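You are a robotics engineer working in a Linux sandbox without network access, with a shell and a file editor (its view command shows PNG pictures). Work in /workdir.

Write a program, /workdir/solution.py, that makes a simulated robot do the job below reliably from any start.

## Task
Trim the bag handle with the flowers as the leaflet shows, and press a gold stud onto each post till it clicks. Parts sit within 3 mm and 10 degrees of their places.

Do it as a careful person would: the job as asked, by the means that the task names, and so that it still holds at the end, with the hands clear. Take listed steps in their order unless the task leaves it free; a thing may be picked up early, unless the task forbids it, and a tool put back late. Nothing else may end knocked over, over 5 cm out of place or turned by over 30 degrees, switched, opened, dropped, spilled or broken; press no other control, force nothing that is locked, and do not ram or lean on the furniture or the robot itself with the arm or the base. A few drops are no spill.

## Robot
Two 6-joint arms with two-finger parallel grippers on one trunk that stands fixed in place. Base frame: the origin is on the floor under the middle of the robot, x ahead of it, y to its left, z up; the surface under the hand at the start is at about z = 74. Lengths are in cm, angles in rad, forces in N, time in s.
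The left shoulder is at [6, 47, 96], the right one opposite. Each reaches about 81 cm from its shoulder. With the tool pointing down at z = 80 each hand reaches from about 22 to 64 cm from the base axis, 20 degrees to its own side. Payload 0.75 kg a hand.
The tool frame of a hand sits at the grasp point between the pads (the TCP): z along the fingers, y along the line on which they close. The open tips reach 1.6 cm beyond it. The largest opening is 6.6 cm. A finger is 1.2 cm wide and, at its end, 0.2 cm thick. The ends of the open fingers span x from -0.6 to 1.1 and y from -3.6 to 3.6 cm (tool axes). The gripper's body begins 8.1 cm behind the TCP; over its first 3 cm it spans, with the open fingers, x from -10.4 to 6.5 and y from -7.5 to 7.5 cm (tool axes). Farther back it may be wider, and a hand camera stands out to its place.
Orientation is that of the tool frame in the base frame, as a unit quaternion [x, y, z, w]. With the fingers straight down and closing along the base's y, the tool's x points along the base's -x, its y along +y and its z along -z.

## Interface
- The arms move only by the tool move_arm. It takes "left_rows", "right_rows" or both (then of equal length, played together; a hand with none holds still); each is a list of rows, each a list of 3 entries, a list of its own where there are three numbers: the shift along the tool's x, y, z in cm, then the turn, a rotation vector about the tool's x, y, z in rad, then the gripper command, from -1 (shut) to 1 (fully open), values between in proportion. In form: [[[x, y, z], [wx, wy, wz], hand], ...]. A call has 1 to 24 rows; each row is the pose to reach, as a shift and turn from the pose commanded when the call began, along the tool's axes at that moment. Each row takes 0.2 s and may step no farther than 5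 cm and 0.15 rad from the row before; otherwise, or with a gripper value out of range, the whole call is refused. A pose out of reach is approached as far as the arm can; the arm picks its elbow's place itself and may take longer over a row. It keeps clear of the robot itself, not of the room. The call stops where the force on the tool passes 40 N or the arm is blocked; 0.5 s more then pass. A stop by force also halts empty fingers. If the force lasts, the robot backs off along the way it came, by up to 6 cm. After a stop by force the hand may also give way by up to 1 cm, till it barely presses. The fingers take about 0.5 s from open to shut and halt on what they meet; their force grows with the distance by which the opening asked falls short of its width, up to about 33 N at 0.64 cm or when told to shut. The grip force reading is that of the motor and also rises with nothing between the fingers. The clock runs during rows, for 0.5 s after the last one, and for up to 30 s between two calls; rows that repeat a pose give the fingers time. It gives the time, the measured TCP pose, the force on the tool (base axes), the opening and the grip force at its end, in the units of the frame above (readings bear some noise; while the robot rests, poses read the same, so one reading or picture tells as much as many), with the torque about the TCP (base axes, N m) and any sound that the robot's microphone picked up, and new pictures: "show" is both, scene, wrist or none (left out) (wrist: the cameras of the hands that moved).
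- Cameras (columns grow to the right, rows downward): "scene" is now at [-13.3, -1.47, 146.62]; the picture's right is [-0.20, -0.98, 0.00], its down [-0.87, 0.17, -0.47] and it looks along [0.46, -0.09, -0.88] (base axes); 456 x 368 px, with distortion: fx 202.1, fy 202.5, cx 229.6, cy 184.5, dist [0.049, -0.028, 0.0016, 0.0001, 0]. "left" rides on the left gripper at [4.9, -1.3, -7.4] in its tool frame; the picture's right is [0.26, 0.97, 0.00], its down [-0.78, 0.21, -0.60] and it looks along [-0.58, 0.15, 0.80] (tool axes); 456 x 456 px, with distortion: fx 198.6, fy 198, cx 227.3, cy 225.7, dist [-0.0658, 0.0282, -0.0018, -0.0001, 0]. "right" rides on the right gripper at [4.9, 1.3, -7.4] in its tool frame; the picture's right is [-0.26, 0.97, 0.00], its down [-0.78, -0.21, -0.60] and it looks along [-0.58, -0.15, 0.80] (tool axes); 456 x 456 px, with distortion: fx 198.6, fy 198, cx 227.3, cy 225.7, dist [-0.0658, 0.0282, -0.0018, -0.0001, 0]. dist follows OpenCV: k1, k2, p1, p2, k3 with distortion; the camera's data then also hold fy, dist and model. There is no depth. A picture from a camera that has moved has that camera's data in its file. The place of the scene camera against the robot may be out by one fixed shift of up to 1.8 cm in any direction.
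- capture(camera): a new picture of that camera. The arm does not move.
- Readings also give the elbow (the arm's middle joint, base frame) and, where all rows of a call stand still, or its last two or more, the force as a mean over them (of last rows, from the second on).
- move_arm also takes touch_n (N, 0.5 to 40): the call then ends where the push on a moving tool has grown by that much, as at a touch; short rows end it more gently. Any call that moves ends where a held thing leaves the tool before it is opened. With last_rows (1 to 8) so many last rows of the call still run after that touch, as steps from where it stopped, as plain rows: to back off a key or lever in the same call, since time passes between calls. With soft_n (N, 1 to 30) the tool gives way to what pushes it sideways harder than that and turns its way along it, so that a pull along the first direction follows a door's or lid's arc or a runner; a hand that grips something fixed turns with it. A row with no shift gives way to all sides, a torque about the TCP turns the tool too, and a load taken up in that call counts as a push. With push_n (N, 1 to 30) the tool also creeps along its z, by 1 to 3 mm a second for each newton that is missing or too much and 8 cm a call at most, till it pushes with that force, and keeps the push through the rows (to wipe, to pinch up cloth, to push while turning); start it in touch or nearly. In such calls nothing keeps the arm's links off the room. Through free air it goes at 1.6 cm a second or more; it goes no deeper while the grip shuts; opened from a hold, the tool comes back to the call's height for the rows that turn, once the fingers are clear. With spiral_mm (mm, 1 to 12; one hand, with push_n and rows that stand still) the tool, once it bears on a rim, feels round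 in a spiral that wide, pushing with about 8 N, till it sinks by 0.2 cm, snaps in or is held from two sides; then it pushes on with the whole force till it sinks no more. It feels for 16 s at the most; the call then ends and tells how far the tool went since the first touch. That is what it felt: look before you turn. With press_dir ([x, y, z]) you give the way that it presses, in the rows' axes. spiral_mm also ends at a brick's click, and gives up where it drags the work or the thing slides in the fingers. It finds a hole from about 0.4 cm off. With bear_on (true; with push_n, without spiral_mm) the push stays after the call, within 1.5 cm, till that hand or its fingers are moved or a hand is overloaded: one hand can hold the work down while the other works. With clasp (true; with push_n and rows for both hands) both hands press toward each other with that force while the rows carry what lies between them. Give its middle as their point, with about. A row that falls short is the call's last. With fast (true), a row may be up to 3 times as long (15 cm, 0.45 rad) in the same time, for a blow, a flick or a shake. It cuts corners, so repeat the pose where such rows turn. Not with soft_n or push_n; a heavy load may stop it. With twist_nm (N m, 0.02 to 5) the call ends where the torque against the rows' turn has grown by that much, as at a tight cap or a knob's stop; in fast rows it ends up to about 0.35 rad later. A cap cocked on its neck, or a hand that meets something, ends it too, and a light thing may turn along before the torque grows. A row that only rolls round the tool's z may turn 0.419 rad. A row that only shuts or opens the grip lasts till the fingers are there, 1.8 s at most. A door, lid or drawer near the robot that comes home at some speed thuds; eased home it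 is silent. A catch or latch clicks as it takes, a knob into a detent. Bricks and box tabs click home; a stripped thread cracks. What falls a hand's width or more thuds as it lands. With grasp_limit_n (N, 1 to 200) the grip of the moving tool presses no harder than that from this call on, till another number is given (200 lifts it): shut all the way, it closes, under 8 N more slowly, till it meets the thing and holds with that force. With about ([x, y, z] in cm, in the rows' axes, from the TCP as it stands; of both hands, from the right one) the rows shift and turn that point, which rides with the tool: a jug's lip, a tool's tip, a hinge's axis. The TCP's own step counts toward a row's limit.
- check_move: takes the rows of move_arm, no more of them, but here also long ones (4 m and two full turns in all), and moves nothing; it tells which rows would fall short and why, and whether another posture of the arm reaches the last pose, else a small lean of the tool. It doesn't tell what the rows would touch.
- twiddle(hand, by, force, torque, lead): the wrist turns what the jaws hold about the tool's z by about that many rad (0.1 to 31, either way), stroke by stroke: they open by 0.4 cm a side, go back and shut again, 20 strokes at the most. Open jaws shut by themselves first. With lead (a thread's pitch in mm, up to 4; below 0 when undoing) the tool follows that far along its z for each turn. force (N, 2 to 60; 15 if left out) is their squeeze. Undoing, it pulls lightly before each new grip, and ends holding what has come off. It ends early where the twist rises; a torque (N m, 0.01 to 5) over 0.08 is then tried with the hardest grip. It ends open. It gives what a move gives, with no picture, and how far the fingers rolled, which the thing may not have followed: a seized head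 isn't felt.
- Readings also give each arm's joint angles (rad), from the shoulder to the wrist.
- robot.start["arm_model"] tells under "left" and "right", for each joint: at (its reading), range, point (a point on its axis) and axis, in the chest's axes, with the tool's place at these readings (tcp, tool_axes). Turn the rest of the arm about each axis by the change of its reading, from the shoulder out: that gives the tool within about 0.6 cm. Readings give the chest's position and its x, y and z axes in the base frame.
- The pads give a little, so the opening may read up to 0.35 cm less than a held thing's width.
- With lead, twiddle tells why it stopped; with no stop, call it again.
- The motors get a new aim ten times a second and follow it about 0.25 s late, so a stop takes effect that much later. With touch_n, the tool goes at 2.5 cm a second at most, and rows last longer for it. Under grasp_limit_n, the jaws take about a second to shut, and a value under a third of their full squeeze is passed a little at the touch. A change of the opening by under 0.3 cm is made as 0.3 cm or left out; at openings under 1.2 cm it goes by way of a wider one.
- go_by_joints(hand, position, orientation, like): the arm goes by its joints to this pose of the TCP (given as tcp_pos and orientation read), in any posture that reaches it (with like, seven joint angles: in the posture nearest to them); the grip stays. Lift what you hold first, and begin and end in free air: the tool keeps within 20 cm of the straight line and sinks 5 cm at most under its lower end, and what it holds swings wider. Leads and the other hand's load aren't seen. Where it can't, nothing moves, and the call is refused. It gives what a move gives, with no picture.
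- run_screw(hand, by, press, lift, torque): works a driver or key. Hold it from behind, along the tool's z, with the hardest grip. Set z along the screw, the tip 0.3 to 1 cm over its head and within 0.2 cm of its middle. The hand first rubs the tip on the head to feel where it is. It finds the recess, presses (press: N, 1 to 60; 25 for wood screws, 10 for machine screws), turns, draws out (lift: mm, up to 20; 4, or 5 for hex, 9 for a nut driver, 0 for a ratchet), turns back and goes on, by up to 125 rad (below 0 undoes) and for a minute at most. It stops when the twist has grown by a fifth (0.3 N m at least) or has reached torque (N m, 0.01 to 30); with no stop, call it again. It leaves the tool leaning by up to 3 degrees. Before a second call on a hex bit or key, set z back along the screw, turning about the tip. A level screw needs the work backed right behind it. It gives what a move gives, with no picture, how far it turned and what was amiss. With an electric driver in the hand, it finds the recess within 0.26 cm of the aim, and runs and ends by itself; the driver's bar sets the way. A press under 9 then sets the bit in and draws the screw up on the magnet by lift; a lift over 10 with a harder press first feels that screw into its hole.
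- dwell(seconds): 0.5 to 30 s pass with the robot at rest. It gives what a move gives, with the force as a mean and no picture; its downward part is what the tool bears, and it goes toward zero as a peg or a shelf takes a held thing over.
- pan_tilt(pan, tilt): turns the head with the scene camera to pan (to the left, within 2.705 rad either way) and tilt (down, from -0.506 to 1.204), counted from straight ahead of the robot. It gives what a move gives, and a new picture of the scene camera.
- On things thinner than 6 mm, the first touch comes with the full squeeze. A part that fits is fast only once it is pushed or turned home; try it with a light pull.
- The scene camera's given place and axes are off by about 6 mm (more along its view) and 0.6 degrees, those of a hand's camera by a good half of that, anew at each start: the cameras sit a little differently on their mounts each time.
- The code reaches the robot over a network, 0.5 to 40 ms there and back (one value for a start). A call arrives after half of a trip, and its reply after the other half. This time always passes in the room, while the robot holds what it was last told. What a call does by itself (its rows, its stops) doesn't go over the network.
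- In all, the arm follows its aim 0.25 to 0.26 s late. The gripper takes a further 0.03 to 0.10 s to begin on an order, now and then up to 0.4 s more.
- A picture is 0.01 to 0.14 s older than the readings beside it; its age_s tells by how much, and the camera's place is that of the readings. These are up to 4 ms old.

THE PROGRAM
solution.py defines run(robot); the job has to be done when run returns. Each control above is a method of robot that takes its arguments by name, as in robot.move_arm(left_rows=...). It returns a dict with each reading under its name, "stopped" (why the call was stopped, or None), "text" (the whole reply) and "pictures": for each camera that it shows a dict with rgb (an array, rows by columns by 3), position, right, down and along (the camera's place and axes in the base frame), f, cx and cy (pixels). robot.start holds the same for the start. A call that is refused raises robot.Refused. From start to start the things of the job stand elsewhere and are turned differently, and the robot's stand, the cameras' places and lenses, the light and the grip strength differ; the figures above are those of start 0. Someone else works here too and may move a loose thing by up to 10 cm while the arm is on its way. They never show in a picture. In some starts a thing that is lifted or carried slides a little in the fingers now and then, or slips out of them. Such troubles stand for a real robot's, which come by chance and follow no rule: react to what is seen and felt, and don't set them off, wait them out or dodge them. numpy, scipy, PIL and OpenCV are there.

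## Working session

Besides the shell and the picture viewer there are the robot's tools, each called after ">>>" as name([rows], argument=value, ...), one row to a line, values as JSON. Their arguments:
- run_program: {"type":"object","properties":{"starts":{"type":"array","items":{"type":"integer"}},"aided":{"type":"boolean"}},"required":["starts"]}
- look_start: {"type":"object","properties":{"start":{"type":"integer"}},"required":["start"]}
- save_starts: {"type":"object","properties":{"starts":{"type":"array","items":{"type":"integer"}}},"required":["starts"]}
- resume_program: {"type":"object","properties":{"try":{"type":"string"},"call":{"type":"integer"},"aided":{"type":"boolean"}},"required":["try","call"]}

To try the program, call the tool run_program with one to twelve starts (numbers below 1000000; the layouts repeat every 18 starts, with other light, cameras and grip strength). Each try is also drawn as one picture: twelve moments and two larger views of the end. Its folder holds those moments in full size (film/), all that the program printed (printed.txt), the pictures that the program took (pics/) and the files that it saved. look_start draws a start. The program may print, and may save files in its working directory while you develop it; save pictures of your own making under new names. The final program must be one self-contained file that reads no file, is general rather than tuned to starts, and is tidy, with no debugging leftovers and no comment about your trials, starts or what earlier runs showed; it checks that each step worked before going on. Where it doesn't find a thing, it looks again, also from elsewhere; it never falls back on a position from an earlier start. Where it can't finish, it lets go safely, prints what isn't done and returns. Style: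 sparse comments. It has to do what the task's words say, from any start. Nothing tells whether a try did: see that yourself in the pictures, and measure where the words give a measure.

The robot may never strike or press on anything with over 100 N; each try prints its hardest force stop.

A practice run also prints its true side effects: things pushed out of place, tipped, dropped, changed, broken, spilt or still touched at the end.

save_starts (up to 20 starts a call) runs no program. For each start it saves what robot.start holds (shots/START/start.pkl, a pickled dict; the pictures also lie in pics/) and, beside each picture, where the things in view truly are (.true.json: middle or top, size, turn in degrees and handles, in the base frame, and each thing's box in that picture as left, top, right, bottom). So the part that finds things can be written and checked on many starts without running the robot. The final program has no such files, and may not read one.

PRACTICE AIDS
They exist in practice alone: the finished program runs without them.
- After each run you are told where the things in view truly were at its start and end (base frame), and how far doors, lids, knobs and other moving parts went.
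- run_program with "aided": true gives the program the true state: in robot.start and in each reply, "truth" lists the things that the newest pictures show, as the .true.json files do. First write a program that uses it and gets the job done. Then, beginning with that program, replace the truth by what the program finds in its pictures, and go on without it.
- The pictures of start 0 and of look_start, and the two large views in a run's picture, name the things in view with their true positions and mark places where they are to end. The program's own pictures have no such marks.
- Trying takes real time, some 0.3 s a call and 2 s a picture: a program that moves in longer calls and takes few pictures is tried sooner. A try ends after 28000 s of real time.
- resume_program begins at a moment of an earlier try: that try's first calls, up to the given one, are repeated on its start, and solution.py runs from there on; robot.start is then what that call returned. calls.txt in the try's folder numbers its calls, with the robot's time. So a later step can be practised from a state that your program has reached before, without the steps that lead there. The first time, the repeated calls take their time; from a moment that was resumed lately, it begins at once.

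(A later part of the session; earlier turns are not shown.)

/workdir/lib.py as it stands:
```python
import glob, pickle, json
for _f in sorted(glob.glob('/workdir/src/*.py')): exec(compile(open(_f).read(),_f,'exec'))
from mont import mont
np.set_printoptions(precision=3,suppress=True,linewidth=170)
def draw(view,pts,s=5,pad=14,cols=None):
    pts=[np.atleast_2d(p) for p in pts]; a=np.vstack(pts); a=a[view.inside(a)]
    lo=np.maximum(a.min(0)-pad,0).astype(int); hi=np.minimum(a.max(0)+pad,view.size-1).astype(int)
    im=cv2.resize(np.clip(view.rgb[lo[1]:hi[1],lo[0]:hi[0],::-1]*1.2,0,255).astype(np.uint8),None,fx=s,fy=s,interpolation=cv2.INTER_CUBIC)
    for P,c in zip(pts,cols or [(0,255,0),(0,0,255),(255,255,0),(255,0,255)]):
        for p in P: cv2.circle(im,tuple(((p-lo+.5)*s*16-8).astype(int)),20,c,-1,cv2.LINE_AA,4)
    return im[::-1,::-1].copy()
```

```bash
cd /workdir; cat src/d_arm.py src/e_find.py
```

```text
# ---------------------------------------------------------------- arms

JOINTS = [0, 1, 3, 4, 5, 6]
STIFFNESS = 100 * np.array([300, 300, 300, 150, 150, 150.0])
FLANGE = np.array([[0, 0, 1], [0, 1, 0], [-1, 0, 0.0]])
TOOL_DOWN = frame(axes=np.diag([-1.0, 1.0, -1.0]))
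CRUISE = 81.5


class Snag(Exception):
    """A step went wrong and may be tried again."""


class Trouble(Exception):
    """The job cannot go on."""


def leaning(tilt):
    """A tool that points down, leans toward +x by the tilt and closes along y."""
    return frame(axes=rot([0, -tilt, 0])) @ TOOL_DOWN


def blend(start, goal, share):
    spin = rotvec(start[:3, :3].T @ goal[:3, :3])
    return frame(start[:3, 3] + share * (goal - start)[:3, 3], start[:3, :3] @ rot(share * spin))


class Arm:
    def __init__(self, robot, side):
        self.robot, self.side = robot, side
        model = robot.start['arm_model'][side]
        points = np.array(model['point'])[JOINTS]
        chest = frame(robot.start['chest position'], np.array(robot.start['chest axes']).T)
        self.base = chest @ frame(points[1])
        self.links = norm(np.diff([points[1], points[2], points[4], model['tcp']], axis=0))
        self.outward = np.sign(points[1, 1])
        self.signs = np.array([-self.outward, 1, 1, -self.outward, 1, -self.outward])
        self.grip, self.trim = 1.0, np.zeros(6)
        self.clicked = False
        self.note(robot.start)
        offset = (self.angles - np.array(model['at'])[JOINTS]) * (0, 1, 1, 0, 1, 0)
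        self.limits = np.array(model['range'])[JOINTS].T + offset
        self.lead = np.mean(self.slack(self.pose), axis=0)
        self.table = table_colour(robot.start['pictures'][side]['rgb'].astype(float))
        self.mount = np.eye(4)
        view = self.view()
        fingers = Piece(finger_edges)
        fit = Fit(view, self.pose, [0.35, 0.3, 0.45] + [0.005] * 3, [fingers], [24, 16, 10, 6, 4, 3, 2, 2])
        self.mount = inv(view.pose) @ self.pose @ inv(fit.pose)

    def forward(self, angles):
        upper = Rotation.from_euler('ZY', angles[:2]).as_matrix()
        fore = upper @ rot([0, angles[2], 0])
        hand = fore @ Rotation.from_euler('XYX', angles[3:]).as_matrix()
        return self.base @ frame(self.links @ [upper[:, 0], fore[:, 0], hand[:, 0]], hand @ FLANGE)

    def postures(self, poses):
        """Joint angles for an array of tool poses; the elbow is straight where they are out of reach."""
        upper, fore, hand = self.links
        local = inv(self.base) @ poses
        wrist = local[:, :3, 3] - hand * local[:, :3, 2]
        bend = np.arccos(np.clip((norm(wrist) ** 2 - upper ** 2 - fore ** 2) / (2 * upper * fore), -1, 1))
        pan = np.arctan2(wrist[:, 1], wrist[:, 0])
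        dip = -np.arcsin(wrist[:, 2] / norm(wrist)) - np.arctan2(fore * np.sin(bend), upper + fore * np.cos(bend))
        forearm = Rotation.from_euler('ZY', np.stack([pan, dip + bend], 1))
        turns = (forearm.inv() * Rotation.from_matrix(local[:, :3, :3] @ FLANGE.T)).as_euler('XYX')
        return np.column_stack([pan, dip, bend, turns])

    def solve(self, pose, near):
        angles = self.postures(pose[None])[0]
        if near[4] < 0 if abs(near[4]) > 0.2 else abs(wrap(angles[3] - near[3])) > np.pi / 2:
            angles[3:] = wrap(angles[3:] * (1, -1, 1) + (np.pi, 0, np.pi))
        return angles

    def note(self, reply):
        self.reply = reply
        self.pose = frame(reply[self.side + '_tcp_pos'], Rotation.from_quat(reply[self.side + '_orientation']).as_matrix())
        self.clicked |= any(sound in reply.get('text', '').partition('heard')[2] for sound in ('snap', 'click'))
        self.opening = reply[self.side + '_opening']
        self.angles = self.solve(self.pose, np.array(reply[self.side + '_joint angles'])[JOINTS] * self.signs)

    def view(self):
        picture = (self.reply.get('pictures') or {}).get(self.side)
        if picture is None:
            picture = self.robot.capture(camera=self.side)['pictures'][self.side]
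        view = View(picture, self.table)
        view.pose, view.arm = view.pose @ self.mount, self
        return view

    def send(self, commands, grip=None, **options):
        """Plays commanded joint angles as rows."""
        self.grip = self.grip if grip is None else grip
        origin = inv(self.forward(self.angles + self.lead))
        rows = [untwist(origin @ self.forward(command)).tolist() for command in commands]
        rows = [[row[:3], row[3:], float(self.grip)] for row in rows]
        try:
            self.note(self.robot.move_arm(**{self.side + '_rows': rows}, **options))
        except self.robot.Refused as refusal:
            self.resync()
            raise Snag(str(refusal))
        self.lead = commands[-1] - self.angles
        if self.reply['stopped'] or 'out of reach' in self.reply['text']:
            self.resync()
            raise Snag('the %s arm was stopped' % self.side)

    def slack(self, pose):
        """The least and the most by which the commands lead the joints, from weight and friction."""
        lever = norm((pose - self.base)[:2, 3])
        sag = np.array([0, 8 - 0.52 * lever, -6.5, 0, 0, 0]) / 1000 + self.trim
        stick = np.array([2.7, 0.28 * lever - 3, 5, 2.5, 3, 1]) / 1000
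        return sag - stick, sag + stick

    def route(self, start, goal, shift):
        """Poses along a straight line that turn the way the joints would."""
        first, last = self.postures(np.array([start, goal]))
        axes = Rotation.from_matrix([self.forward(angles)[:3, :3] for angles in np.linspace(first, last, 13)])
        turn = 12 * (axes[:-1].inv() * axes[1:]).magnitude().max()
        count = int(max(norm((goal - start)[:3, 3]) / shift, turn / 0.09)) + 1
        return [frame(start[:3, 3] + share * (goal - start)[:3, 3], self.forward(first + share * (last - first))[:3, :3])
                for share in np.arange(1, count) / count] + [goal]

    def reaches(self, pose):
        angles = self.postures(pose[None])[0]
        return angles[2] > 0.12 and np.all(angles > self.limits[0]) and np.all(angles < self.limits[1])

    def move(self, *goals, opening=None, shift=2.5, free=True, **options):
        """Goes along straight lines through the goals, easing out and leading each joint by its slack."""
        poses = [self.pose]
        for goal in goals:
            if not self.reaches(goal):
                raise Snag('a pose is out of reach')
            poses += self.route(poses[-1], goal, shift)
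        poses[-1:] = [blend(poses[-2], poses[-1], share) for share in (0.55, 0.85, 0.97, 1.0)]
        angles, lead, commands = self.angles, self.lead, []
        for pose in poses[1:]:
            after = self.solve(pose, angles)
            lead = np.clip(lead + np.clip(10 * (after - angles), -0.025, 0.025), *self.slack(pose))
            angles = after
            commands.append(angles + lead)
        grip = None if opening is None else 2 * opening / OPEN - 1
        while commands:
            now, commands = commands[:24], commands[24:]
            self.send(now, grip, **({**options, 'show': 'none'} if commands else options))
        if free and norm((self.pose - poses[-1])[:3, 3]) < 0.8:
            self.trim = np.clip(self.trim + 0.4 * (angles - self.angles), -0.02, 0.02)

    def resync(self):
        """Makes the commanded pose a known one again."""
        command = self.angles + np.mean(self.slack(self.pose), axis=0)
        goal = self.forward(command)
        try:
            self.note(self.robot.go_by_joints(hand=self.side, position=goal[:3, 3].tolist(),
                                              orientation=Rotation.from_matrix(goal[:3, :3]).as_quat().tolist(),
                                              like=list(self.reply[self.side + '_joint angles'])))
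            self.lead = command - self.angles
        except self.robot.Refused:
            self.lead = np.zeros(6)

    def fingers(self, opening, **options):
        self.send([self.angles + self.lead] * 3, 2 * opening / OPEN - 1, **options)

    def rise(self, height=CRUISE, **options):
        if self.pose[2, 3] < height - 0.5:
            self.move(raised(self.pose, height - self.pose[2, 3]), shift=1.2, free=False, **options)

    def park(self):
        rest = frame((30, 38 * self.outward, 104)) @ TOOL_DOWN
        if norm((self.pose - rest)[:3, 3]) > 3:
            self.rise()
            self.move(rest, opening=OPEN)

    def press(self, contact, force):
        """Goes to a pose, pushes straight down there with the force and eases off."""
        angles = self.solve(contact, self.angles)
        slopes = [(self.forward(angles + NUDGE * e) - contact)[2, 3] / NUDGE for e in np.eye(6)]
        loaded = -force * np.array(slopes) / STIFFNESS
        start, rest = self.angles + self.lead, angles + self.lead
        self.send([(start + rest) / 2, rest] + [rest + share * loaded for share in (0.25, 0.55, 0.85, 1, 1, 0.6, 0.2, 0)])


# ---------------------------------------------------------------- finding things

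TABLE, PEG, STRAP = 74.0, 75.4, 75.35
SEAT = {'large': 0.0, 'small': 0.3, 'stud': 0.8}
CELL = 0.2
GRID = np.stack(np.meshgrid(np.arange(15, 85, CELL), np.arange(-55, 65, CELL), [0.0], indexing='ij'), -1)[:, :, 0]


def on_plane(view, pixels, height):
    rays = view.rays(pixels) @ view.pose[:3, :3].T
    return view.pose[:3, 3] + rays * ((height - view.pose[2, 3]) / np.minimum(rays[..., 2], -1e-3))[..., None]


def seen_at(view, points):
    return view.project(apply(inv(view.pose), points))


def from_above(view, height):
    """The picture laid onto a level plane; black where it doesn't show that plane."""
    points = apply(inv(view.pose), GRID + height * UP)
    return view.sample(view.project(points)) * (points[..., 2:] > 0.45 * norm(points)[..., None])


def disc(outer, inner=-1.0):
    span = CELL * np.arange(-int(outer / CELL), int(outer / CELL) + 1)
    radius = np.hypot(span, span[:, None])
    mask = (radius <= outer) & (radius > inner)
    return (mask / mask.sum()).astype(np.float32)


def around(values, kernel):
    return cv2.filter2D(values.astype(np.float32), -1, kernel)


def peaks(score, least, apart):
    score, found = score.copy(), []
    while score.max() > least and len(found) < 12:
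        at = np.unravel_index(score.argmax(), score.shape)
        found.append((float(score[at]), GRID[at]))
        score[norm(GRID - GRID[at]) < apart] = 0
    return found


def find_handle(view):
    """The handle's pose from the long brown jig and the red tab at one end of it."""
    rgb = from_above(view, STRAP - 0.5)
    red, blue, _, light = view.tones(rgb)
    for vivid in (1.0, 0.8, 0.65, 1.2, 0.5):
        brown = ((red > 0.22 * vivid) & (red - blue > 0.6 * vivid) & (light > -1.6)).astype(np.uint8)
        brown = cv2.morphologyEx(cv2.morphologyEx(brown, cv2.MORPH_CLOSE, np.ones((7, 7))), cv2.MORPH_OPEN, np.ones((23, 23)))
        count, labels = cv2.connectedComponents(brown)
        for k in range(1, count):
            corners = cv2.boxPoints(cv2.minAreaRect(GRID[labels == k][:, :2].astype(np.float32)))
            width, length = sorted(np.diff(corners[:3], axis=0), key=norm)
            if abs(norm(length) - 2 * JIG_END) < 4 and abs(norm(width) - 2 * JIG_SIDE) < 4:
                poses = [level(np.r_[corners.mean(0), STRAP], np.arctan2(*way[::-1])) for way in (length, -length)]
                tab = np.linspace((15.5, 0, 0), (18, 0, 0), 10)
                return max(poses, key=lambda pose: view.tones(view.sample(seen_at(view, apply(pose, tab))))[0].mean())
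    return None


def find_back(view, handle):
    """For each column of the grid, the x at which the free table ends behind the jig."""
    taken = view.like('table', from_above(view, TABLE)) < 0.3
    jig = apply(inv(handle), GRID)
    taken &= (GRID[..., 0] > handle[0, 3]) & ((abs(jig[..., 0]) > JIG_END + 1.5) | (abs(jig[..., 1]) > JIG_SIDE + 0.8))
    taken = cv2.morphologyEx(taken.astype(np.uint8), cv2.MORPH_OPEN, np.ones((25, 15)))
    return np.where(taken.any(0), GRID[taken.argmax(0), 0, 0], GRID[-1, 0, 0])


def find_spots(view):
    """Clear places on the table, those with most room first."""
    clear = cv2.medianBlur((view.like('table', from_above(view, TABLE)) > 0.5).astype(np.uint8), 3)
    room = CELL * cv2.distanceTransform(np.pad(clear, 1), cv2.DIST_L2, 5)[1:-1, 1:-1]
    score = np.minimum(room, 6.5) - norm(GRID - (40, 0, 0)) / 12
    return [p + TABLE * UP for _, p in peaks(score * (room > 3.5), 0.5, 5)]


def is_clear(view, spot, part):
    """Whether the table is bare round a spot, as far as the fingers and the part they hold let it be seen."""
    pixels = seen_at(view, spot + np.vstack([ring(r, 0.5, 36) for r in np.arange(0.4, part.form.radius + 1.5, 0.4)]))
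    hull = cv2.convexHull(seen_at(view, apply(part.pose, part.form.shape.reshape(-1, 3))).astype(np.float32))
    shown = view.inside(pixels) & [cv2.pointPolygonTest(hull, tuple(pixel), True) < -6 for pixel in pixels]
    rgb = view.sample(pixels)
    return np.sum(shown & (view.like('table', rgb) < 0.2) & (view.like('black', rgb) < 0.1)) < 5


def find_flowers(view, radius, colour, foot):
    """Scores and places of patches of the colour that are as large as the flower."""
    like = view.like(colour, from_above(view, foot + 0.45))
    score = around(like, disc(0.8 * radius)) - around(like, disc(radius + 1.0, radius + 0.3))
    return [(s, p + foot * UP) for s, p in peaks(score, 0.25, 3)]


def find_studs(view, handle, foot):
    """Scores and places of small golden spots on the table and, with lower scores, on wood."""
    rgb = from_above(view, foot + 0.7)
    red, blue, _, light = view.tones(rgb)
    jig = apply(inv(handle), GRID)
    gold = ramp(red - blue, 0.0, 0.55) * ramp(blue, -0.1, -0.3) * ramp(red, 0.6, 0.4) * ramp(light, -1.8, -1.3)
    gold *= (abs(jig[..., 0]) > JIG_END) | (abs(jig[..., 1]) > JIG_SIDE)
    table = around(view.like('table', rgb), disc(1.9, 1.2))
    score = (around(gold, disc(0.6)) - around(gold, disc(1.9, 1.2))) * ramp(table, 0.3, 0.6)
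    ground = cv2.medianBlur(np.clip(-100 * blue, 0, 255).astype(np.uint8), 21) / -100
    deeper = ramp(ground - blue, 0.1, 0.35) * ramp(red, 0.8, 0.6) * ramp(light, -1.8, -1.3)
    score = np.maximum(score, 0.4 * (around(deeper, disc(0.6)) - 2 * around(deeper, disc(1.9, 1.2))))
    return [(s, p + foot * UP) for s, p in peaks(score, 0.15, 1.7)]


def with_petal(view, form, colour, pose):
    """The pose turned about its own axis to where the flower shows a petal."""
    rise = 0.65 * np.array([0.7, 0.8, 0.9, 1.0])
    rims = np.array([ring(z / 0.65 * form.radius, z if form in (LARGE, SMALL) else form.height - z, 120) for z in rise])
    like = view.like(colour, view.sample(seen_at(view, apply(pose, rims)))).sum(0)
    return pose @ level((0, 0, 0), np.angle(like @ np.exp(2j * np.pi * form.count * np.arange(120) / 120)) / form.count)


def fit_part(view, form, colour, guess, sigma, reaches):
    piece = Piece(silhouette(form.shape, colour))
    fit = Fit(view, guess, sigma, [piece], reaches)
    fit.form, fit.share, fit.match = form, piece.share, piece.match
    return fit


def fit_loose(view, form, colour, pose, slant):
    """Fits a part near a pose; a flower's turn is looked for, and it may slant by so much more."""
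    if colour == 'gold':
        return fit_part(view, form, colour, pose, [0.7, 0.7, 0.7, 1e-4, 1e-4, 0.03 if form is STUD_LYING else 1e-4], (10, 6, 4, 3, 2, 2))
    return fit_part(view, form, colour, with_petal(view, form, colour, pose), [1, 1, 1, slant, slant, 0.15], (8, 8, 6, 4, 3, 2, 2))


def fits_fallen(view, kind, colour, point):
    """Fits for all the ways in which a part may lie."""
    fits = []
    for form in FORMS[kind]:
        stances = turns_of(16) if form is STUD_LYING else [np.eye(4)]
        fits += [fit_loose(view, form, colour, frame(point) @ stance, 0.1) for stance in stances]
        for way in ring(0.45, 0, 6) if kind != 'stud' else ():
            fits.append(fit_loose(view, form, colour, frame(point, rot(way)), 0.2))
    return fits


def is_sound(fit):
    """Whether a fit is good and at a likely height; a stud also has to glint."""
    if not TABLE - 1.5 < fit.place[2, 3] < PEG + 2.5:
        return False
    if fit.form not in FORMS['stud']:
        return fit.share > 0.5
    inside = apply(fit.place, np.vstack([ring(radius, 0.75, 12) for radius in (0.1, 0.3, 0.5)]))
    return fit.match > 0.5 and fit.view.tones(fit.view.sample(seen_at(fit.view, inside)))[3].std() > 0.04


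def fit_handle(view, guess, index, stacks, sigma, reaches):
    """Fits jig, stitches, posts and the flowers on them; the guess and the result are the foot of one post."""
    back = inv(post_pose(index))
    pieces = [Piece(jig_edges, back, (0.1, 0.1, 0.02, 0.002, 0.001, 0.004)), Piece(stitches, back)]
    for k, stack in enumerate(stacks):
        if not stack:
            pieces.append(Piece(bare_post, back @ post_pose(k)))
        for part in stack[:2]:
            pieces.append(Piece(silhouette(part.form.shape, part.colour), back @ post_pose(k) @ level(SEAT[part.kind] * UP, part.turn),
                                (0.04, 0.04, 0.04, 0.03, 0.03, 0.08)))
    return Fit(view, guess, sigma, pieces, reaches)
```

```bash
cd /workdir; cat src/f_plan.py dev/hooks.py dev/slips.py; cat tr.sh
```

```text
# ---------------------------------------------------------------- choosing arm and grip

PAD = np.array([(1.45, 0, -0.55), (0.96, 0, 1.6), (-0.06, 0, 1.6), (-0.55, 0, -0.55)])
BODY = np.array([(x, y, -8.1) for x, half in ((-10.4, 4), (-3, 7.5), (3, 7.5), (6.5, 3)) for y in (-half, 0, half)])
LEAFLET_LEAN = 0.45
TRUNK_X = 24.6
LOW_TILTS, HIGH_TILTS = (-0.45, -0.3, -0.15, 0.0, 0.1, 0.2, 0.3, 0.4, 0.5), (0.56, 0.62, 0.68, 0.74, 0.8, 0.86)
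TILTS = LOW_TILTS + HIGH_TILTS


def holding(tilts, low, high, places=(np.eye(4),)):
    """Tool poses with the lowest tip at one height and the middle of the pads over a place at another."""
    tools = []
    for tilt in tilts:
        pad = apply(leaning(tilt), PAD)
        lift = low - pad[:, 2].min()
        pad[:, 2] += lift
        cuts = [a[0] + (b[0] - a[0]) * (high - a[2]) / (b[2] - a[2])
                for a, b in zip(pad, pad[1:]) if (a[2] - high) * (b[2] - high) < 0]
        tools += [place @ frame((-np.mean(cuts), 0, lift)) @ leaning(tilt) for place in places]
    return tools


def tipped(form, tool, roll):
    """A held part's pose over a spot when the hand has rolled about its closing line and come down as far as it may."""
    turn = frame(axes=rot(-roll * tool[:3, 1]))
    points = np.vstack([apply(turn, form.shape.reshape(-1, 3)), apply(turn @ tool, PAD), apply(turn @ tool, BODY) - 1.3 * UP])
    return frame(-apply(turn, form.height / 2 * UP) * (1, 1, 0) - (points[:, 2].min() - 0.3) * UP) @ turn


class Holds:
    """Tool poses on a part, the width that they meet, the opening to come with, and the roll that turns the part over."""

    def __init__(self, form, width, opening, tools, roll=0.0):
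        self.form, self.width, self.opening, self.tools = form, width, opening, np.array(tools)
        self.tilts = -np.arcsin(self.tools[:, 2, 0])
        self.rolls = -roll * np.sign(self.tilts)
        self.tips = np.array([tipped(form, tool, turn) if roll else np.eye(4) for tool, turn in zip(self.tools, self.rolls)])


# A large flower is held in two notches; a small one by a notch and a petal or, from far aslant, by two petals.
NOTCH = [level((0, 0, 0), k * np.pi / 10) for k in (-1, 1, 9, 11)]
PETALS = [level((0.42, 0, 0), turn) for turn in (0, np.pi)]
HOLDS = {holds.form: holds for holds in (
    Holds(LARGE, 4.52, 6.0, holding(TILTS, 0.15, 0.55)),
    Holds(SMALL, 3.14, 4.7, holding(LOW_TILTS, 0.22, 0.5, NOTCH[:2]) + holding(HIGH_TILTS, 0.1, 0.5, PETALS)),
    Holds(STUD, 1.36, 3.0, holding(TILTS, 0.35, 0.5)),
    Holds(LARGE_OVER, 4.52, 6.0, holding(LOW_TILTS, 0.0, 0.3)),
    Holds(SMALL_OVER, 3.14, 4.7, holding(LOW_TILTS, 0.0, 0.2, NOTCH[:2])),
    Holds(STUD_OVER, 1.36, 3.0, holding(TILTS, 0.5, 0.9)),
    Holds(STUD_LYING, 1.36, 3.0, holding(TILTS, 0.25, 0.75, turns_of(2))))}
FLIPS = {holds.form: holds for holds in (
    Holds(LARGE_OVER, 4.52, 6.0, holding([-0.45], 0.0, 0.3), 1.75),
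    Holds(SMALL_OVER, 3.14, 4.7, holding([-0.45], 0.0, 0.2, NOTCH[:2]), 1.75),
    Holds(STUD_OVER, 1.36, 3.0, holding([-0.5, 0.8], 0.5, 0.9), 1.3),
    Holds(STUD_LYING, 1.36, 3.0, holding([-0.55], 0.25, 0.75) + holding([0.8], 0.25, 0.75, turns_of(2)[1:]), 1.4))}
ON_TOP = Holds(SMALL, 3.14, 4.2, holding(LOW_TILTS, 0.38, 0.55, NOTCH[:2]) + holding(HIGH_TILTS, 0.34, 0.55, PETALS))


def riding(poses, points):
    return np.einsum('...ij,kj->...ki', poses[..., :3, :3], points) + poses[..., None, :3, 3]


def worst(*terms):
    """A soft maximum."""
    return sum(np.maximum(term, 0) ** 6 for term in terms) ** (1 / 6)


class Room:
    """What the hands have to keep clear of."""

    def __init__(self, handle, back):
        self.handle, self.back = handle, back

    def strain(self, arm, poses, reserve=0.0):
        """How awkward each tool pose is; from 1 on it is not to be used."""
        joints = []
        for lift in (0, 5):
            angles = arm.postures(raised(poses, lift).reshape(-1, 4, 4))
            spare = np.minimum(angles - arm.limits[0], arm.limits[1] - angles).min(1) - reserve
            joints.append([(0.9 - angles[:, 2]) / 0.65, (0.25 - spare) / 0.25, abs(angles[:, 3]) / 1.7,
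                           (0.75 - angles[:, 4]) / 0.5, abs(angles[:, 5]) / 2.3])
        body = riding(poses, BODY)
        foot = np.interp(body[..., 1], GRID[0, :, 1], self.back)
        leaflet = foot + LEAFLET_LEAN * (body[..., 2] - TABLE) - body[..., 0]
        trunk = riding(poses, [(0, 0, -8)])[..., 0, :]
        trunk = trunk[..., 0] + 0.3 * np.maximum(trunk[..., 2] - 88, 0) - TRUNK_X
        terms = [*np.max(joints, axis=0).reshape((-1,) + trunk.shape), (5 - leaflet.min(-1)) / 3.5, (5 - trunk) / 4.3,
                 (TABLE + 5 - body[..., 2].min(-1)) / 4]
        return worst(*terms) + 3 * np.maximum(np.max(terms, axis=0) - 1, 0)

    def gaps(self, points, others):
        x, y, z = np.moveaxis(apply(inv(self.handle), points), -1, 0)
        gaps = [np.maximum(abs(x) - JIG_END, np.maximum(abs(y) - side, z - top))
                for side, top in ((JIG_SIDE, JIG_TOP), (STRAP_SIDE, -0.2))]
        gaps += [np.maximum(norm((points - part.pose[:3, 3])[..., :2]) - part.form.radius,
                            points[..., 2] - part.pose[2, 3] - part.form.height) for part in others]
        return np.min(gaps, axis=(0, -1))

    def crowding(self, poses, opening, others, floor=0.0):
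        """How near the open fingertips and the gripper's body come to other things; from 0.9 on they touch."""
        tips = riding(poses, [(x, side * (opening / 2 + y), z) for side in (-1, 1)
                              for x, y, z in ((-0.06, 0.1, 1.6), (0.96, 0.1, 1.6), (-0.3, 0.4, 0.5), (1.2, 0.4, 0.5))])
        gaps = np.minimum(self.gaps(tips, others), tips[..., 2].min(-1) - floor + 0.4) / 0.5
        gaps = np.minimum(gaps, self.gaps(riding(poses, BODY), others) / 1.2)
        return 0.9 - np.maximum(gaps, 0) + 0.15 * np.maximum(-gaps, 0)


class Grip:
    """The easiest way for a hand to take a part from a pose to one of the goals, unlike the grips that failed."""

    def __init__(self, room, arm, holds, start, goals, others=(), failed=(), reserve=0.0):
        tools = (start @ holds.form.turns)[:, None] @ holds.tools
        floor = apply(start, holds.form.shape)[..., 2].min()
        take = worst(room.strain(arm, tools), room.crowding(tools, holds.opening, others, floor))
        for tool in failed:
            take += 0.25 * ramp(abs(tools[..., :3, 1] @ tool[:3, 1]), 0.9, 0.97)
        ends = goals[:, None] @ holds.tips @ holds.tools
        put = room.strain(arm, ends, reserve)
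        if goals[0, 2, 3] == TABLE:
            put = worst(put, room.crowding(ends, holds.opening, others))
        if holds.rolls.any():
            put = worst(put, room.strain(arm, raised(goals[:, None] @ holds.tools, 4)))
        strains = worst(take.min(0), put.min(0)) + 0.1 * abs(holds.tilts - 0.3)
        best = strains.argmin()
        turn = holds.form.turns[take[:, best].argmin()]
        self.arm, self.holds, self.strain, self.roll = arm, holds, strains[best], holds.rolls[best]
        self.tool, self.goal = turn @ holds.tools[best], goals[put[:, best].argmin()] @ inv(turn)
        self.part = self.seat = None


def easiest(grips):
    return min(grips, key=lambda grip: grip.strain)


# DEV
import pickle as _pickle, traceback as _tb, time as _time
np.set_printoptions(precision=2, suppress=True, linewidth=200)
LOG, FITS, TR, STATE = [], [], open('trace.txt', 'w'), {}
DEG = np.array([1, 1, 1, 57.3, 57.3, 57.3])


def trace(*a):
    print(len(LOG), *a, file=TR, flush=True)


class Spy:
    def __init__(self, robot):
        self._r = robot
        self.start, self.Refused = robot.start, robot.Refused
        self.truth = robot.start.get('truth')
        STATE['spy'] = self

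    def __getattr__(self, name):
        def call(**kw):
            try:
                r = getattr(self._r, name)(**kw)
            except self.Refused as e:
                LOG.append((name, kw, {}))
                trace('REFUSED', name, e)
                raise
            slim = dict(r)
            slim['pictures'] = {k: {a: b for a, b in p.items() if a != 'rgb'} for k, p in (r.get('pictures') or {}).items()}
            LOG.append((name, kw, slim))
            if r.get('truth'):
                self.truth = r['truth']
            odd = [l for l in r.get('text', '').split('\n') if l.startswith('heard') or 'short' in l]
            if odd or r.get('stopped'):
                self.stop = (r.get('stopped') or odd[0])[:62]
                trace('!!', name, r.get('stopped'), [l[:200] for l in odd])
            return r
        return call


def nearest(name, p):
    t = [x for x in STATE['spy'].truth or [] if x['name'] == name]
    if not t:
        return ''
    x = min(t, key=lambda x: norm(np.array(x['centre'][:2]) - p[:2]))
    return 'T(%.1f %.1f %.1f y%d t%d)' % (*x['centre'][:2], x['foot_top_z'][0], x['yaw'], x['tilt'])


FN = {v: k for k, v in list(globals().items()) if isinstance(v, Form)}
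NAMES = {f: n for k, n in (('large', 'large flower'), ('small', 'small flower'), ('stud', 'press stud')) for f in FORMS[k]}
_fit_part, _fit_handle, _fits_fallen = fit_part, fit_handle, fits_fallen


def fits_fallen(*a):
    STATE['quiet'] = True
    fits = _fits_fallen(*a)
    STATE['quiet'] = False
    best = [max([f for f in fits if f.form is form], key=lambda f: f.match) for form in FORMS[a[1]]]
    trace('  fallen', a[3], *['%s %.2f t%d y%d z%.1f |' % (FN[f.form], f.match, np.degrees(np.arccos(min(f.place[2, 2], 1))), np.degrees(yaw_of(f.place)), f.place[2, 3]) for f in best], nearest(NAMES[best[0].form], a[3]))
    return fits


def fit_part(view, form, colour, guess, sigma, reaches):
    f = _fit_part(view, form, colour, guess, sigma, reaches)
    if not STATE.get('quiet'):
        FITS.append((len(LOG), 'part', view.pose, (FN[form], colour, guess, sigma, reaches), f.place))
        trace('  part', FN[form], colour, 'sh %.2f' % f.share, f.place[:3, 3], 'd', untwist(inv(guess) @ f.place) * DEG, nearest(NAMES[form], f.place[:3, 3]))
    return f


def fit_handle(view, guess, index, stacks, sigma, reaches):
    f = _fit_handle(view, guess, index, stacks, sigma, reaches)
    FITS.append((len(LOG), 'handle', view.pose, (guess, index, [[(p.kind, p.colour, p.turn) for p in s] for s in stacks], sigma, reaches), f.place))
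    job = STATE['job']
    rel = untwist(inv(f.place) @ job.grip.arm.pose @ inv(job.grip.tool) @ inv(job.grip.seat)) * DEG if job.grip and job.grip.seat is not None else ''
    trace('  hndl', index, [p.hits for p in f.pieces], f.place[:3, 3], 'd', untwist(inv(guess) @ f.place) * DEG, 'rel', rel)
    return f


def _wrap(name):
    inner = getattr(Job, name)

    def outer(self, *a, **k):
        STATE['job'] = self
        if name in ('mount', 'take', 'search', 'lay_down', 'thread', 'recover', 'is_pressed', 'study_handle', 'straighten', 'true_up'):
            trace(name.upper(), *[x for x in a if isinstance(x, (Part, int))])
        if name == 'straighten':
            print(len(LOG), 'straighten', a[0].kind, a[1], '%.0f' % np.degrees(a[0].turn))
        try:
            r = inner(self, *a, **k)
        except Snag as e:
            if not hasattr(e, 'told'):
                e.told = 1
                trace('SNAG', e)
                if STATE.get('last') != (len(LOG), str(e)) and STATE.setdefault('n', 0) < 14:
                    STATE['n'] += 1
                    print(len(LOG), 'snag', e, STATE['spy'].stop[-34:] if 'stopped' in str(e) else '')
                STATE['last'] = (len(LOG), str(e))
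            raise
        if name == 'choose':
            trace('  choose', r.arm.side, 'tilt %.2f' % np.arcsin(-r.tool[2, 0]), 'strain %.2f' % r.strain, 'flip' if r.roll else 'relay' if r.seat is None else '', r.goal[:3, 3])
        if name == 'take':
            trace('  opening', self.grip.arm.opening)
        if name == 'search':
            print(len(LOG), 'found', FN[a[0].form], nearest(NAMES[a[0].form], a[0].pose[:3, 3]))
            trace('found', FN[a[0].form], a[0].pose[:3, 3], 'y%d' % np.degrees(yaw_of(a[0].pose)))
        if name in ('is_on_post', 'is_pressed'):
            trace(name, r, '%.1f' % np.degrees(a[1].turn) if name == 'is_on_post' else '')
            if not r:
                print(len(LOG), name, r, a[1])
        return r
    setattr(Job, name, outer)


for _n in 'mount take search lay_down thread recover is_pressed is_on_post study_handle choose survey straighten true_up watch'.split():
    _wrap(_n)
_is_clear = is_clear


def is_clear(*a):
    r = _is_clear(*a)
    trace('  clear', r, a[1])
    if not r:
        print(len(LOG), 'not clear')
    return r


_run = run


def run(robot):
    spy = Spy(robot)
    try:
        _run(spy)
    except Exception:
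        print(_tb.format_exc()[-900:])
    finally:
        try:
            verdict(spy)
        except Exception as e:
            print('no verdict', e)
        print('seated', sum(len(s) for s in STATE['job'].stacks), 'calls', len(LOG), 'cpu %.0f' % _time.process_time())
        _pickle.dump((robot.start, LOG, FITS), open('log.pkl', 'wb'))


def verdict(spy):
    seen = {}
    for _, _, r in LOG[-60:]:
        for t in r.get('truth') or []:
            if t['name'] in NAMES.values():
                seen[t['name'][0], round((t['centre'][1] - STATE['job'].room.handle[1, 3]) / 5.6), round((t['centre'][0] - STATE['job'].room.handle[0, 3]) / 4)] = t
    out = []
    for n, per in (('l', 60), ('s', 72), ('p', 0)):
        ts = [seen.get((n, k, 0)) for k in (2, 1, 0, -1, -2)]
        out.append(' '.join('?' if t is None else '%d' % wrap(t['yaw'] + 90, per) + '!' * (t['tilt'] > 6) if per else '%.1f' % (t['centre'][2] - 76) for t in ts))
    print('END', ' | '.join(out))


# forced drops: the fingers open at some point on the way
_send = Arm.send


def _dropping(self, commands, grip=None, **options):
    job = STATE.get('job')
    rng = STATE.setdefault('rng', np.random.default_rng(int(abs(self.robot.start['left_tcp_pos'][0] * 1000)) + 1))
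    if job and job.grip and grip is None and self.grip < -0.9 and self.pose[2, 3] > 78 and not job.grip.roll:
        part = job.grip.part
        if not hasattr(part, 'fate'):
            part.fate = rng.choice([0, 0, 0, 1, 2]) if rng.random() < (0.7 if part.kind == 'stud' else 0.35) else -1
        part.fate -= 1
        if part.fate == -1:
            _send(self, commands[:max(1, int(len(commands) * rng.uniform(0.2, 1.0)))], show='none')
            self.fingers(min(self.opening + 1.2, OPEN))
            print(len(LOG), 'DROP', part.kind, (self.pose @ inv(job.grip.tool))[:3, 3])
            trace('DROP')
            raise Snag('dropped')
    return _send(self, commands, grip, **options)


Arm.send = _dropping
#!/bin/bash
awk -v a=$2 -v b=$3 '$1>=a && $1<=b' /workdir/runs/$1/trace.txt | sed 's/  */ /g; s/\[ /[/g; s/ \]/]/g' | cut -c1-${4:-175}
```

```bash
cd /workdir; ls runs | tail -8; ls runs/023_start0; ./tr.sh 023_start0 360 400 200
```

```text
022_start10
022_start13
022_start14
022_start6
023_start0
023_start1
023_start10
023_start13
calls.txt
film
film.png
log.pkl
pics
printed.txt
solution.py
trace.txt
360 part STUD gold sh 0.60 [36.11 4.56 77.95] d [-0.1 -0. 0.08 -0.02 -0.06 0.] T(36.0 4.1 78.2 y31 t0)
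360 opening 1.37
360 THREAD 1
361 part STUD gold sh 0.56 [54.2 8.05 78.74] d [-0.03 -0.01 0.05 0.01 -0.14 0.] T(54.3 7.7 79.0 y16 t2)
361 hndl 1 [44, 22, 72, 79, 36, 1, 22, 36, 8, 0, 0, 0] [54.31 8.12 75.14] d [0.06 -0.02 0.03 0.04 -0.32 -0.22] rel [-0.02 -0.19 3.6 0.07 0.47 0.51]
361 hndl 1 [44, 22, 73, 79, 36, 1, 23, 36, 8, 0, 0, 0] [54.31 8.12 75.14] d [0.06 1.38 0.03 0.07 -0.34 -0.22] rel [-0.02 -0.18 3.6 0.05 0.48 0.51]
361 hndl 1 [44, 22, 73, 79, 36, 1, 22, 35, 8, 0, 0, 0] [54.31 8.12 75.14] d [0.06 -1.42 0.03 0.06 -0.33 -0.21] rel [-0.02 -0.18 3.6 0.05 0.47 0.5]
362 part STUD gold sh 0.60 [54.37 8.07 77.69] d [-0.03 -0.01 -0.01 0.01 -0.15 0.] T(54.5 7.8 77.9 y16 t1)
362 hndl 1 [43, 17, 66, 74, 33, 1, 22, 21, 0, 0, 0, 0] [54.29 8.08 75.15] d [0.04 -0.02 0.01 -0.03 0.04 -0.03] rel [-0.05 0.03 2.54 0.34 -0.23 0.33]
363 part STUD gold sh 0.38 [54.42 7.98 77.11] d [-0. -0.02 0.01 -0.01 0.03 0.] T(54.6 7.7 77.3 y16 t1)
363 hndl 1 [42, 16, 65, 73, 20, 5, 17, 15, 0, 0, 0, 0] [54.29 8.08 75.16] d [-0.01 0. 0. 0.05 -0.04 -0.03] rel [0.04 0.09 1.95 0.31 -0.24 -0.16]
364 part STUD gold sh 0.33 [54.12 8.29 76.81] d [0.04 -0.01 0.05 -0.01 0.04 0.] T(54.3 8.0 77.0 y16 t2)
364 hndl 1 [41, 15, 65, 71, 10, 4, 14, 0, 0, 0, 0, 0] [54.32 8.08 75.17] d [0. 0.02 0.02 -0.12 0.06 -0.03] rel [-0.27 -0.26 1.57 -0.22 0.59 -0.12]
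365 part STUD gold sh 0.44 [54.38 8.06 77.08] d [0.05 -0.03 0.03 -0.02 0.14 0.] T(54.5 7.8 77.3 y16 t2)
365 hndl 1 [40, 17, 64, 72, 17, 4, 16, 8, 0, 0, 0, 0] [54.34 8.06 75.17] d [0.02 0.02 0. -0.04 0.03 0.07] rel [-0.1 -0.05 1.87 -0.08 0.23 -0.01]
366 part STUD gold sh 0.29 [54.48 8. 76.4] d [-0.01 -0.01 0.06 0.01 -0.01 -0.] T(54.6 7.7 76.6 y16 t1)
366 hndl 1 [39, 19, 59, 66, 22, 1, 14, 0, 0, 0, 0, 0] [54.41 8.04 75.15] d [0.02 0.07 -0.02 -0.04 0.15 -0.17] rel [-0. 0.06 1.2 0.44 -0.26 0.29]
367 part STUD gold sh 0.44 [54.51 7.96 76.04] d [0.03 0.02 0.01 -0.01 -0. -0.] T(54.6 7.6 76.2 y16 t1)
367 hndl 1 [36, 15, 54, 63, 22, 5, 12, 0, 0, 0, 0, 0] [54.46 8.02 75.17] d [0.02 0.05 0.02 -0.02 0.07 0.16] rel [0.05 -0. 0.86 0.33 -0.38 -0.05]
369 hndl 1 [51, 19, 65, 79, 53, 6, 23, 29, 0, 0, 0, 0] [54.45 8.07 75.13] d [-0.05 -0.01 -0.04 0.16 -0.24 0.02] rel 
369 hndl 1 [51, 19, 65, 79, 53, 6, 23, 28, 0, 0, 0, 0] [54.45 8.07 75.13] d [-0.05 1.39 -0.04 0.13 -0.24 0.03] rel 
369 hndl 1 [51, 19, 65, 79, 53, 6, 22, 28, 0, 0, 0, 0] [54.45 8.07 75.13] d [-0.05 -1.41 -0.04 0.15 -0.24 0.03] rel 
369 part STUD gold sh 0.65 [54.41 8.04 75.97] d [0.03 -0.04 -0.06 0. -0. 0.] T(54.6 7.7 76.2 y16 t0)
369 is_on_post True 0.0
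369 IS_PRESSED 1 26
371 hndl 1 [47, 21, 57, 79, 45, 7, 25, 49, 16, 12, 0, 0] [54.38 8.03 75.08] d [0.04 -0.07 -0.05 -0.34 -0.05 -0.15] rel 
371 hndl 1 [46, 23, 56, 79, 43, 3, 25, 47, 17, 10, 0, 0] [54.38 8.03 75.08] d [0.04 1.33 -0.05 -0.4 -0.03 -0.14] rel 
371 hndl 1 [47, 23, 57, 79, 44, 5, 25, 49, 16, 9, 0, 0] [54.38 8.03 75.08] d [0.04 -1.47 -0.05 -0.39 -0.07 -0.15] rel 
372 hndl 1 [42, 25, 58, 74, 40, 5, 25, 44, 10, 1, 0, 0] [54.37 7.99 75.09] d [0.05 -0.01 0.01 0.04 -0. -0.07] rel 
373 hndl 1 [46, 23, 47, 67, 35, 6, 23, 45, 12, 9, 0, 0] [54.36 8.01 75.1] d [-0.02 -0.01 0.01 -0.02 -0.07 -0.01] rel 
374 hndl 1 [40, 21, 61, 74, 34, 3, 23, 42, 9, 0, 0, 0] [54.37 8. 75.11] d [0.01 0.01 0.01 0.07 0.09 0.03] rel 
375 is_pressed False 
377 hndl 1 [84, 29, 73, 80, 41, 7, 50, 56, 15, 0, 0, 0] [54.46 8.18 75.1] d [-0.18 0.08 -0.01 0.06 0.22 0.42] rel 
377 hndl 1 [84, 29, 72, 79, 41, 7, 50, 55, 15, 0, 0, 0] [54.46 8.18 75.1] d [-0.18 1.48 -0.01 0.05 0.23 0.43] rel 
377 hndl 1 [84, 29, 72, 80, 42, 7, 50, 55, 15, 0, 0, 0] [54.46 8.18 75.1] d [-0.18 -1.32 -0.01 0.08 0.23 0.43] rel 
377 part STUD gold sh 0.65 [54.44 8.13 75.98] d [0.05 -0.02 -0.02 0. -0. 0.] T(54.6 7.6 76.2 y18 t0)
377 is_on_post True 0.0
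377 IS_PRESSED 1 30
379 hndl 1 [45, 30, 65, 73, 46, 10, 50, 67, 35, 63, 7, 18] [54.48 8.05 75.17] d [0.13 0.02 0.07 0.28 -0.15 -0.08] rel 
379 hndl 1 [45, 30, 64, 73, 46, 10, 51, 67, 33, 64, 7, 18] [54.48 8.05 75.17] d [0.13 1.42 0.08 0.3 -0.15 -0.08] rel 
379 hndl 1 [45, 30, 64, 73, 45, 10, 50, 66, 32, 65, 7, 18] [54.48 8.05 75.17] d [0.13 -1.38 0.07 0.3 -0.14 -0.08] rel 
380 hndl 1 [41, 34, 60, 64, 43, 7, 31, 66, 28, 47, 4, 16] [54.48 8.04 75.19] d [0.01 0. 0.02 0.1 0.02 -0.01] rel 
381 !! move_arm None ['heard: snap']
381 is_pressed True 
381 MOUNT a gold stud 2
381 TAKE a gold stud 2
381 choose left tilt 0.50 strain 1.07 [54.37 2.59 75.82]
383 part STUD gold sh 0.46 [57.18 11.61 74.26] d [-0.42 0.21 0.26 -0. -0. 0.] T(54.6 13.2 76.1 y13 t0)
383 part STUD gold sh 0.40 [57.55 5. 73.8] d [-0.05 -0.2 -0.2 0. -0. 0.] T(54.6 7.6 76.1 y18 t0)
383 part STUD gold sh 0.50 [55.64 14.6 73.74] d [-0.56 -0.2 -0.26 -0. 0. 0.] T(54.6 13.2 76.1 y13 t0)
383 part STUD gold sh 0.38 [56.89 -0.82 74.3] d [-0.51 -0.02 0.3 -0. 0. -0.] T(54.6 7.6 76.1 y18 t0)
383 SNAG a gold stud has moved
383 RECOVER
383 TAKE a gold stud 2
383 SEARCH a gold stud
384 fallen [56.8 0.2 74.5] STUD 0.25 t0 y0 z74.5 | STUD_LYING 0.35 t0 y-89 z74.3 | STUD_OVER 0.25 t0 y0 z74.4 | T(54.6 7.6 76.1 y18 t0)
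384 fallen [50.8 2.4 74.5] STUD 0.14 t0 y0 z74.7 | STUD_LYING 0.21 t0 y89 z74.6 | STUD_OVER 0.16 t0 y0 z74.8 | T(54.6 7.6 76.1 y18 t0)
384 fallen [57.2 16. 74.5] STUD 0.28 t0 y0 z74.6 | STUD_LYING 0.32 t0 y-157 z74.6 | STUD_OVER 0.33 t0 y0 z74.6 | T(54.6 13.2 76.1 y13 t0)
384 fallen [51. -3. 74.5] STUD 0.15 t0 y0 z74.8 | STUD_LYING 0.21 t0 y0 z74.8 | STUD_OVER 0.14 t0 y0 z74.8 | T(54.6 7.6 76.1 y18 t0)
387 fallen [50.4 -3. 74.5] STUD 0.14 t0 y0 z75.0 | STUD_LYING 0.23 t0 y89 z74.8 | STUD_OVER 0.17 t0 y0 z74.9 | T(54.6 7.6 76.1 y18 t0)
387 fallen [57. -5.2 74.5] STUD 0.34 t0 y0 z74.1 | STUD_LYING 0.39 t0 y135 z73.9 | STUD_OVER 0.38 t0 y0 z73.9 | T(54.6 7.6 76.1 y18 t0)
387 fallen [57.2 16.4 74.5] STUD 0.34 t0 y0 z74.5 | STUD_LYING 0.35 t0 y-157 z74.4 | STUD_OVER 0.32 t0 y0 z74.5 | T(54.6 13.2 76.1 y13 t0)
387 fallen [48. -6. 74.5] STUD 0.30 t0 y0 z74.8 | STUD_LYING 0.47 t0 y179 z74.8 | STUD_OVER 0.30 t0 y0 z74.7 | T(34.9 -2.8 74.0 y52 t0)
389 fallen [53.8 -0.6 74.5] STUD 0.34 t0 y0 z74.3 | STUD_LYING 0.40 t0 y-45 z74.5 | STUD_OVER 0.32 t0 y0 z74.2 | T(54.6 7.6 76.1 y18 t0)
389 fallen [56.8 -0.6 74.5] STUD 0.37 t0 y0 z74.1 | STUD_LYING 0.42 t0 y-90 z74.3 | STUD_OVER 0.32 t0 y0 z74.0 | T(54.6 7.6 76.1 y18 t0)
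389 fallen [50.2 1.2 74.5] STUD 0.14 t0 y0 z74.9 | STUD_LYING 0.30 t0 y89 z74.7 | STUD_OVER 0.17 t0 y0 z74.8 | T(54.6 7.6 76.1 y18 t0)
389 fallen [50.2 3.6 74.5] STUD 0.09 t0 y0 z74.3 | STUD_LYING 0.25 t0 y-90 z74.4 | STUD_OVER 0.16 t0 y0 z75.0 | T(54.6 7.6 76.1 y18 t0)
391 fallen [50.6 22.6 74.5] STUD 0.32 t0 y0 z74.8 | STUD_LYING 0.43 t0 y-89 z74.6 | STUD_OVER 0.33 t0 y0 z74.7 | T(54.6 13.2 76.1 y13 t0)
391 fallen [50.2 20.8 74.5] STUD 0.37 t0 y0 z74.8 | STUD_LYING 0.41 t0 y89 z74.6 | STUD_OVER 0.34 t0 y0 z74.7 | T(54.6 13.2 76.1 y13 t0)
391 fallen [59.4 33.2 74.5] STUD 0.88 t0 y0 z74.0 | STUD_LYING 0.85 t0 y-157 z73.9 | STUD_OVER 0.86 t0 y0 z73.8 | T(60.6 32.9 74.0 y-60 t0)
392 fallen [60.6 33. 74.] STUD 0.87 t0 y0 z73.9 | STUD_LYING 0.78 t0 y23 z73.9 | STUD_OVER 0.81 t0 y0 z73.7 | T(60.6 32.9 74.0 y-60 t0)
394 fallen [59.8 33. 73.93] STUD 0.86 t0 y0 z73.7 | STUD_LYING 0.76 t0 y113 z73.6 | STUD_OVER 0.77 t0 y0 z73.5 | T(60.6 32.9 74.0 y-60 t0)
394 found STUD [60.02 32.61 73.74] y0
394 choose left tilt 0.50 strain 0.57 [54.37 2.59 75.82]
396 part STUD gold sh 1.00 [59.89 32.49 73.53] d [0.49 -0.51 -0.21 -0. 0. -0.] T(60.6 32.9 74.0 y-60 t0)
396 choose left tilt 0.50 strain 0.57 [54.37 2.59 75.82]
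397 part STUD gold sh 1.00 [60.69 33.19 73.76] d [0.79 0.71 0.23 0. 0. -0.] T(60.6 32.9 74.0 y-60 t0)
398 part STUD gold sh 1.00 [60.77 33.09 73.75] d [0.08 -0.1 -0.01 0. 0. 0.] T(60.6 32.9 74.0 y-60 t0)
399 part STUD gold sh 0.96 [60.77 33.07 73.83] d [0. -0.03 0.08 0. -0. 0.] T(60.6 32.9 74.0 y-60 t0)
400 part STUD gold sh 0.85 [60.7 33.06 73.89] d [-0.07 -0.01 0.07 0. -0. -0.] T(60.6 32.9 74.0 y-60 t0)
```

```bash
cd /workdir; grep -n "heard" runs/023_start0/trace.txt | cut -c1-220; grep -n "heard" runs/023_start13/trace.txt | cut -c1-220; cat runs/023_start0/printed.txt
```

```text
529:275 !! move_arm None ['heard: snap']
655:381 !! move_arm None ['heard: snap']
772:448 !! move_arm None ['heard: snap']
898:532 !! move_arm None ['heard: snap']
598:334 !! move_arm None ['heard: snap']
668:374 !! move_arm None ['heard: snap']
713:401 !! move_arm None ['heard: snap']
841:498 !! move_arm None ['heard: snap']
916:551 !! move_arm None ['heard: snap']
36 DROP large [35.38  4.82 76.46]
36 snag dropped 
41 found LARGE T(35.1 3.8 74.0 y-104 t0)
181 DROP small [ 34.14 -10.63  77.85]
181 snag dropped 
187 found SMALL T(34.8 -12.2 74.0 y-3 t0)
268 DROP stud [54.13 13.64 78.16]
268 snag dropped 
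285 DROP stud [52.4   7.52 78.62]
285 snag dropped 
288 is_on_post False a gold stud
295 found STUD_LYING T(48.0 7.1 73.9 y83 t90)
328 found STUD_LYING T(36.0 3.9 73.8 y170 t90)
351 found STUD T(35.9 4.3 74.0 y31 t0)
375 is_pressed False 1
383 snag a gold stud has moved 
394 found STUD T(60.6 32.9 74.0 y-60 t0)
405 DROP stud [57.88 21.39 78.16]
405 snag dropped 
428 found STUD T(34.9 -2.8 74.0 y52 t0)
451 snag a gold stud has moved 
478 found STUD T(33.7 -34.1 74.0 y134 t0)
489 DROP stud [ 33.87 -19.36  77.79]
489 snag dropped 
501 found STUD T(34.1 -19.6 74.0 y127 t0)
525 is_pressed False 3
534 snag a gold stud has moved 
569 found STUD_LYING T(54.6 -3.5 76.1 y76 t0)
571 snag a gold stud has moved 
580 found STUD_LYING T(54.6 -3.5 76.1 y76 t0)
583 snag a gold stud has moved 
592 found STUD T(54.6 -3.5 76.1 y76 t0)
595 snag a gold stud has moved 
619 found STUD_OVER T(54.6 -3.5 76.1 y76 t0)
621 snag a gold stud has moved 
633 found STUD T(54.6 -3.5 76.1 y76 t0)
636 snag a gold stud has moved 
645 found STUD_LYING T(54.6 -3.5 76.1 y76 t0)
Stopped: a gold stud was not found. Not done: 1 studs.
END 0 0 0 -1 2 | 2 -30! 0 1 4 | 0.8 0.8 0.8 0.8 ?
seated 14 calls 709 cpu 240
```

```bash
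cd /workdir; cat t_det2.py; cat replay.py; cat pics.py; ls runs | tr '\n' ' '; ls runs/023_start0/pics | head -20
```

```text
from t_det import *
for s in (2,7,10,12,14,16):
    st,L,view=load(f'013_start{s}/../013_start{s}') if 0 else load(f'013_start{s}')
    st,L=pickle.load(open(f'runs/013_start{s}/log.pkl','rb'))
    T=L[2][2]['truth']
    for i in (5,9,6): test(view(i)[1],T,f'{s}_{i}')
from lib import *
from PIL import Image
class Fake:
    def __init__(s,st): s.start=st
class Run:
    def __init__(s,run):
        s.dir=f'/workdir/runs/{run}'
        s.st,s.L,s.F=pickle.load(open(s.dir+'/log.pkl','rb'))
        s.A={k:Arm(Fake(s.st),k) for k in ('left','right')}
        files=sorted(f for f in glob.glob(s.dir+'/pics/*.png') if not f.split('/')[-1].startswith('000_'))
        s.files={}; k=0
        for i,(n,kw,r) in enumerate(s.L):
            for cam in r.get('pictures') or {}:
                while k<len(files) and cam not in files[k]: k+=1
                if k<len(files): s.files[i+1]=(cam,files[k]); k+=1
    def rgb(s,i): return np.array(Image.open(s.files[i][1]).convert('RGB'))
    def view(s,i):
        cam=s.files[i][0]; p=dict(s.L[i-1][2]['pictures'][cam]); p['rgb']=s.rgb(i)
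        if cam=='scene': return View(p,table_colour(p['rgb'].astype(float)))
        v=View(p,s.A[cam].table); v.pose=v.pose@s.A[cam].mount
        return v
    def fits(s,i,kind=None): return [f for f in s.F if f[0]==i and kind in (None,f[1])]
    def truth(s,i): return s.L[i-1][2].get('truth') or []
def overlay(fit,s=3):
    good=[];bad=[]
    for p in fit.pieces:
        pts,n,fo,w=p.measure(fit.view,fit.pose@p.pose,2); px=fit.pixels(fit.pose@p.pose,pts)
        ok=(w>.1)&(abs(fo)<1); good.append(px[ok]); bad.append(px[~ok])
    return draw(fit.view,[np.vstack(good),np.vstack(bad)],s=s)
DEG=np.array([1,1,1,57.3,57.3,57.3])
import sys
from replay import *
ims=[];lab=[]
args=sys.argv[1:]; z='z' in args; args=[a for a in args if a!='z']
for run,spec in zip(args[::2],args[1::2]):
  R=Run(run)
  for i in [i for a in spec.split(',') for i in (range(int(a.split('-')[0]),int(a.split('-')[1])+1) if '-' in a else [int(a)])]:
    if i not in R.files: continue
    im=R.rgb(i)[...,::-1]
    if R.files[i][0]!='scene':
        im=im[::-1,::-1]
        if z: im=cv2.resize(im[190:400,110:350],None,fx=1.4,fy=1.4,interpolation=cv2.INTER_CUBIC)
    ims.append(im.copy()); lab.append(i)
mont(ims,'v/a.png',min(len(ims),4 if z else 3),1,False,None,lab)
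002_start8 003_start8 004_start11 004_start4 005_start11 005_start4 006_start8 007_start8 008_start21 008_start40 008_start8 009_start8 010_start8 011_start8 012_start8 013_start10 013_start12 013_start14 013_start16 013_start2 013_start7 014_start14 014_start8 015_start14 015_start2 015_start4 015_start8 016_start8 017_start0 017_start10 018_start0 018_start10 019_start0 019_start2 019_start3 019_start4 019_start7 019_start9 020_start0 020_start3 021_start1 021_start13 021_start2 021_start3 021_start5 021_start9 022_start0 022_start1 022_start10 022_start13 022_start14 022_start6 023_start0 023_start1 023_start10 023_start13 000_left.json
000_left.png
000_right.json
000_right.png
000_scene.json
000_scene.png
006_scene.json
006_scene.png
007_right.json
007_right.png
010_left.json
010_left.png
011_left.json
011_left.png
013_left.json
013_left.png
014_left.json
014_left.png
016_left.json
016_left.png
```

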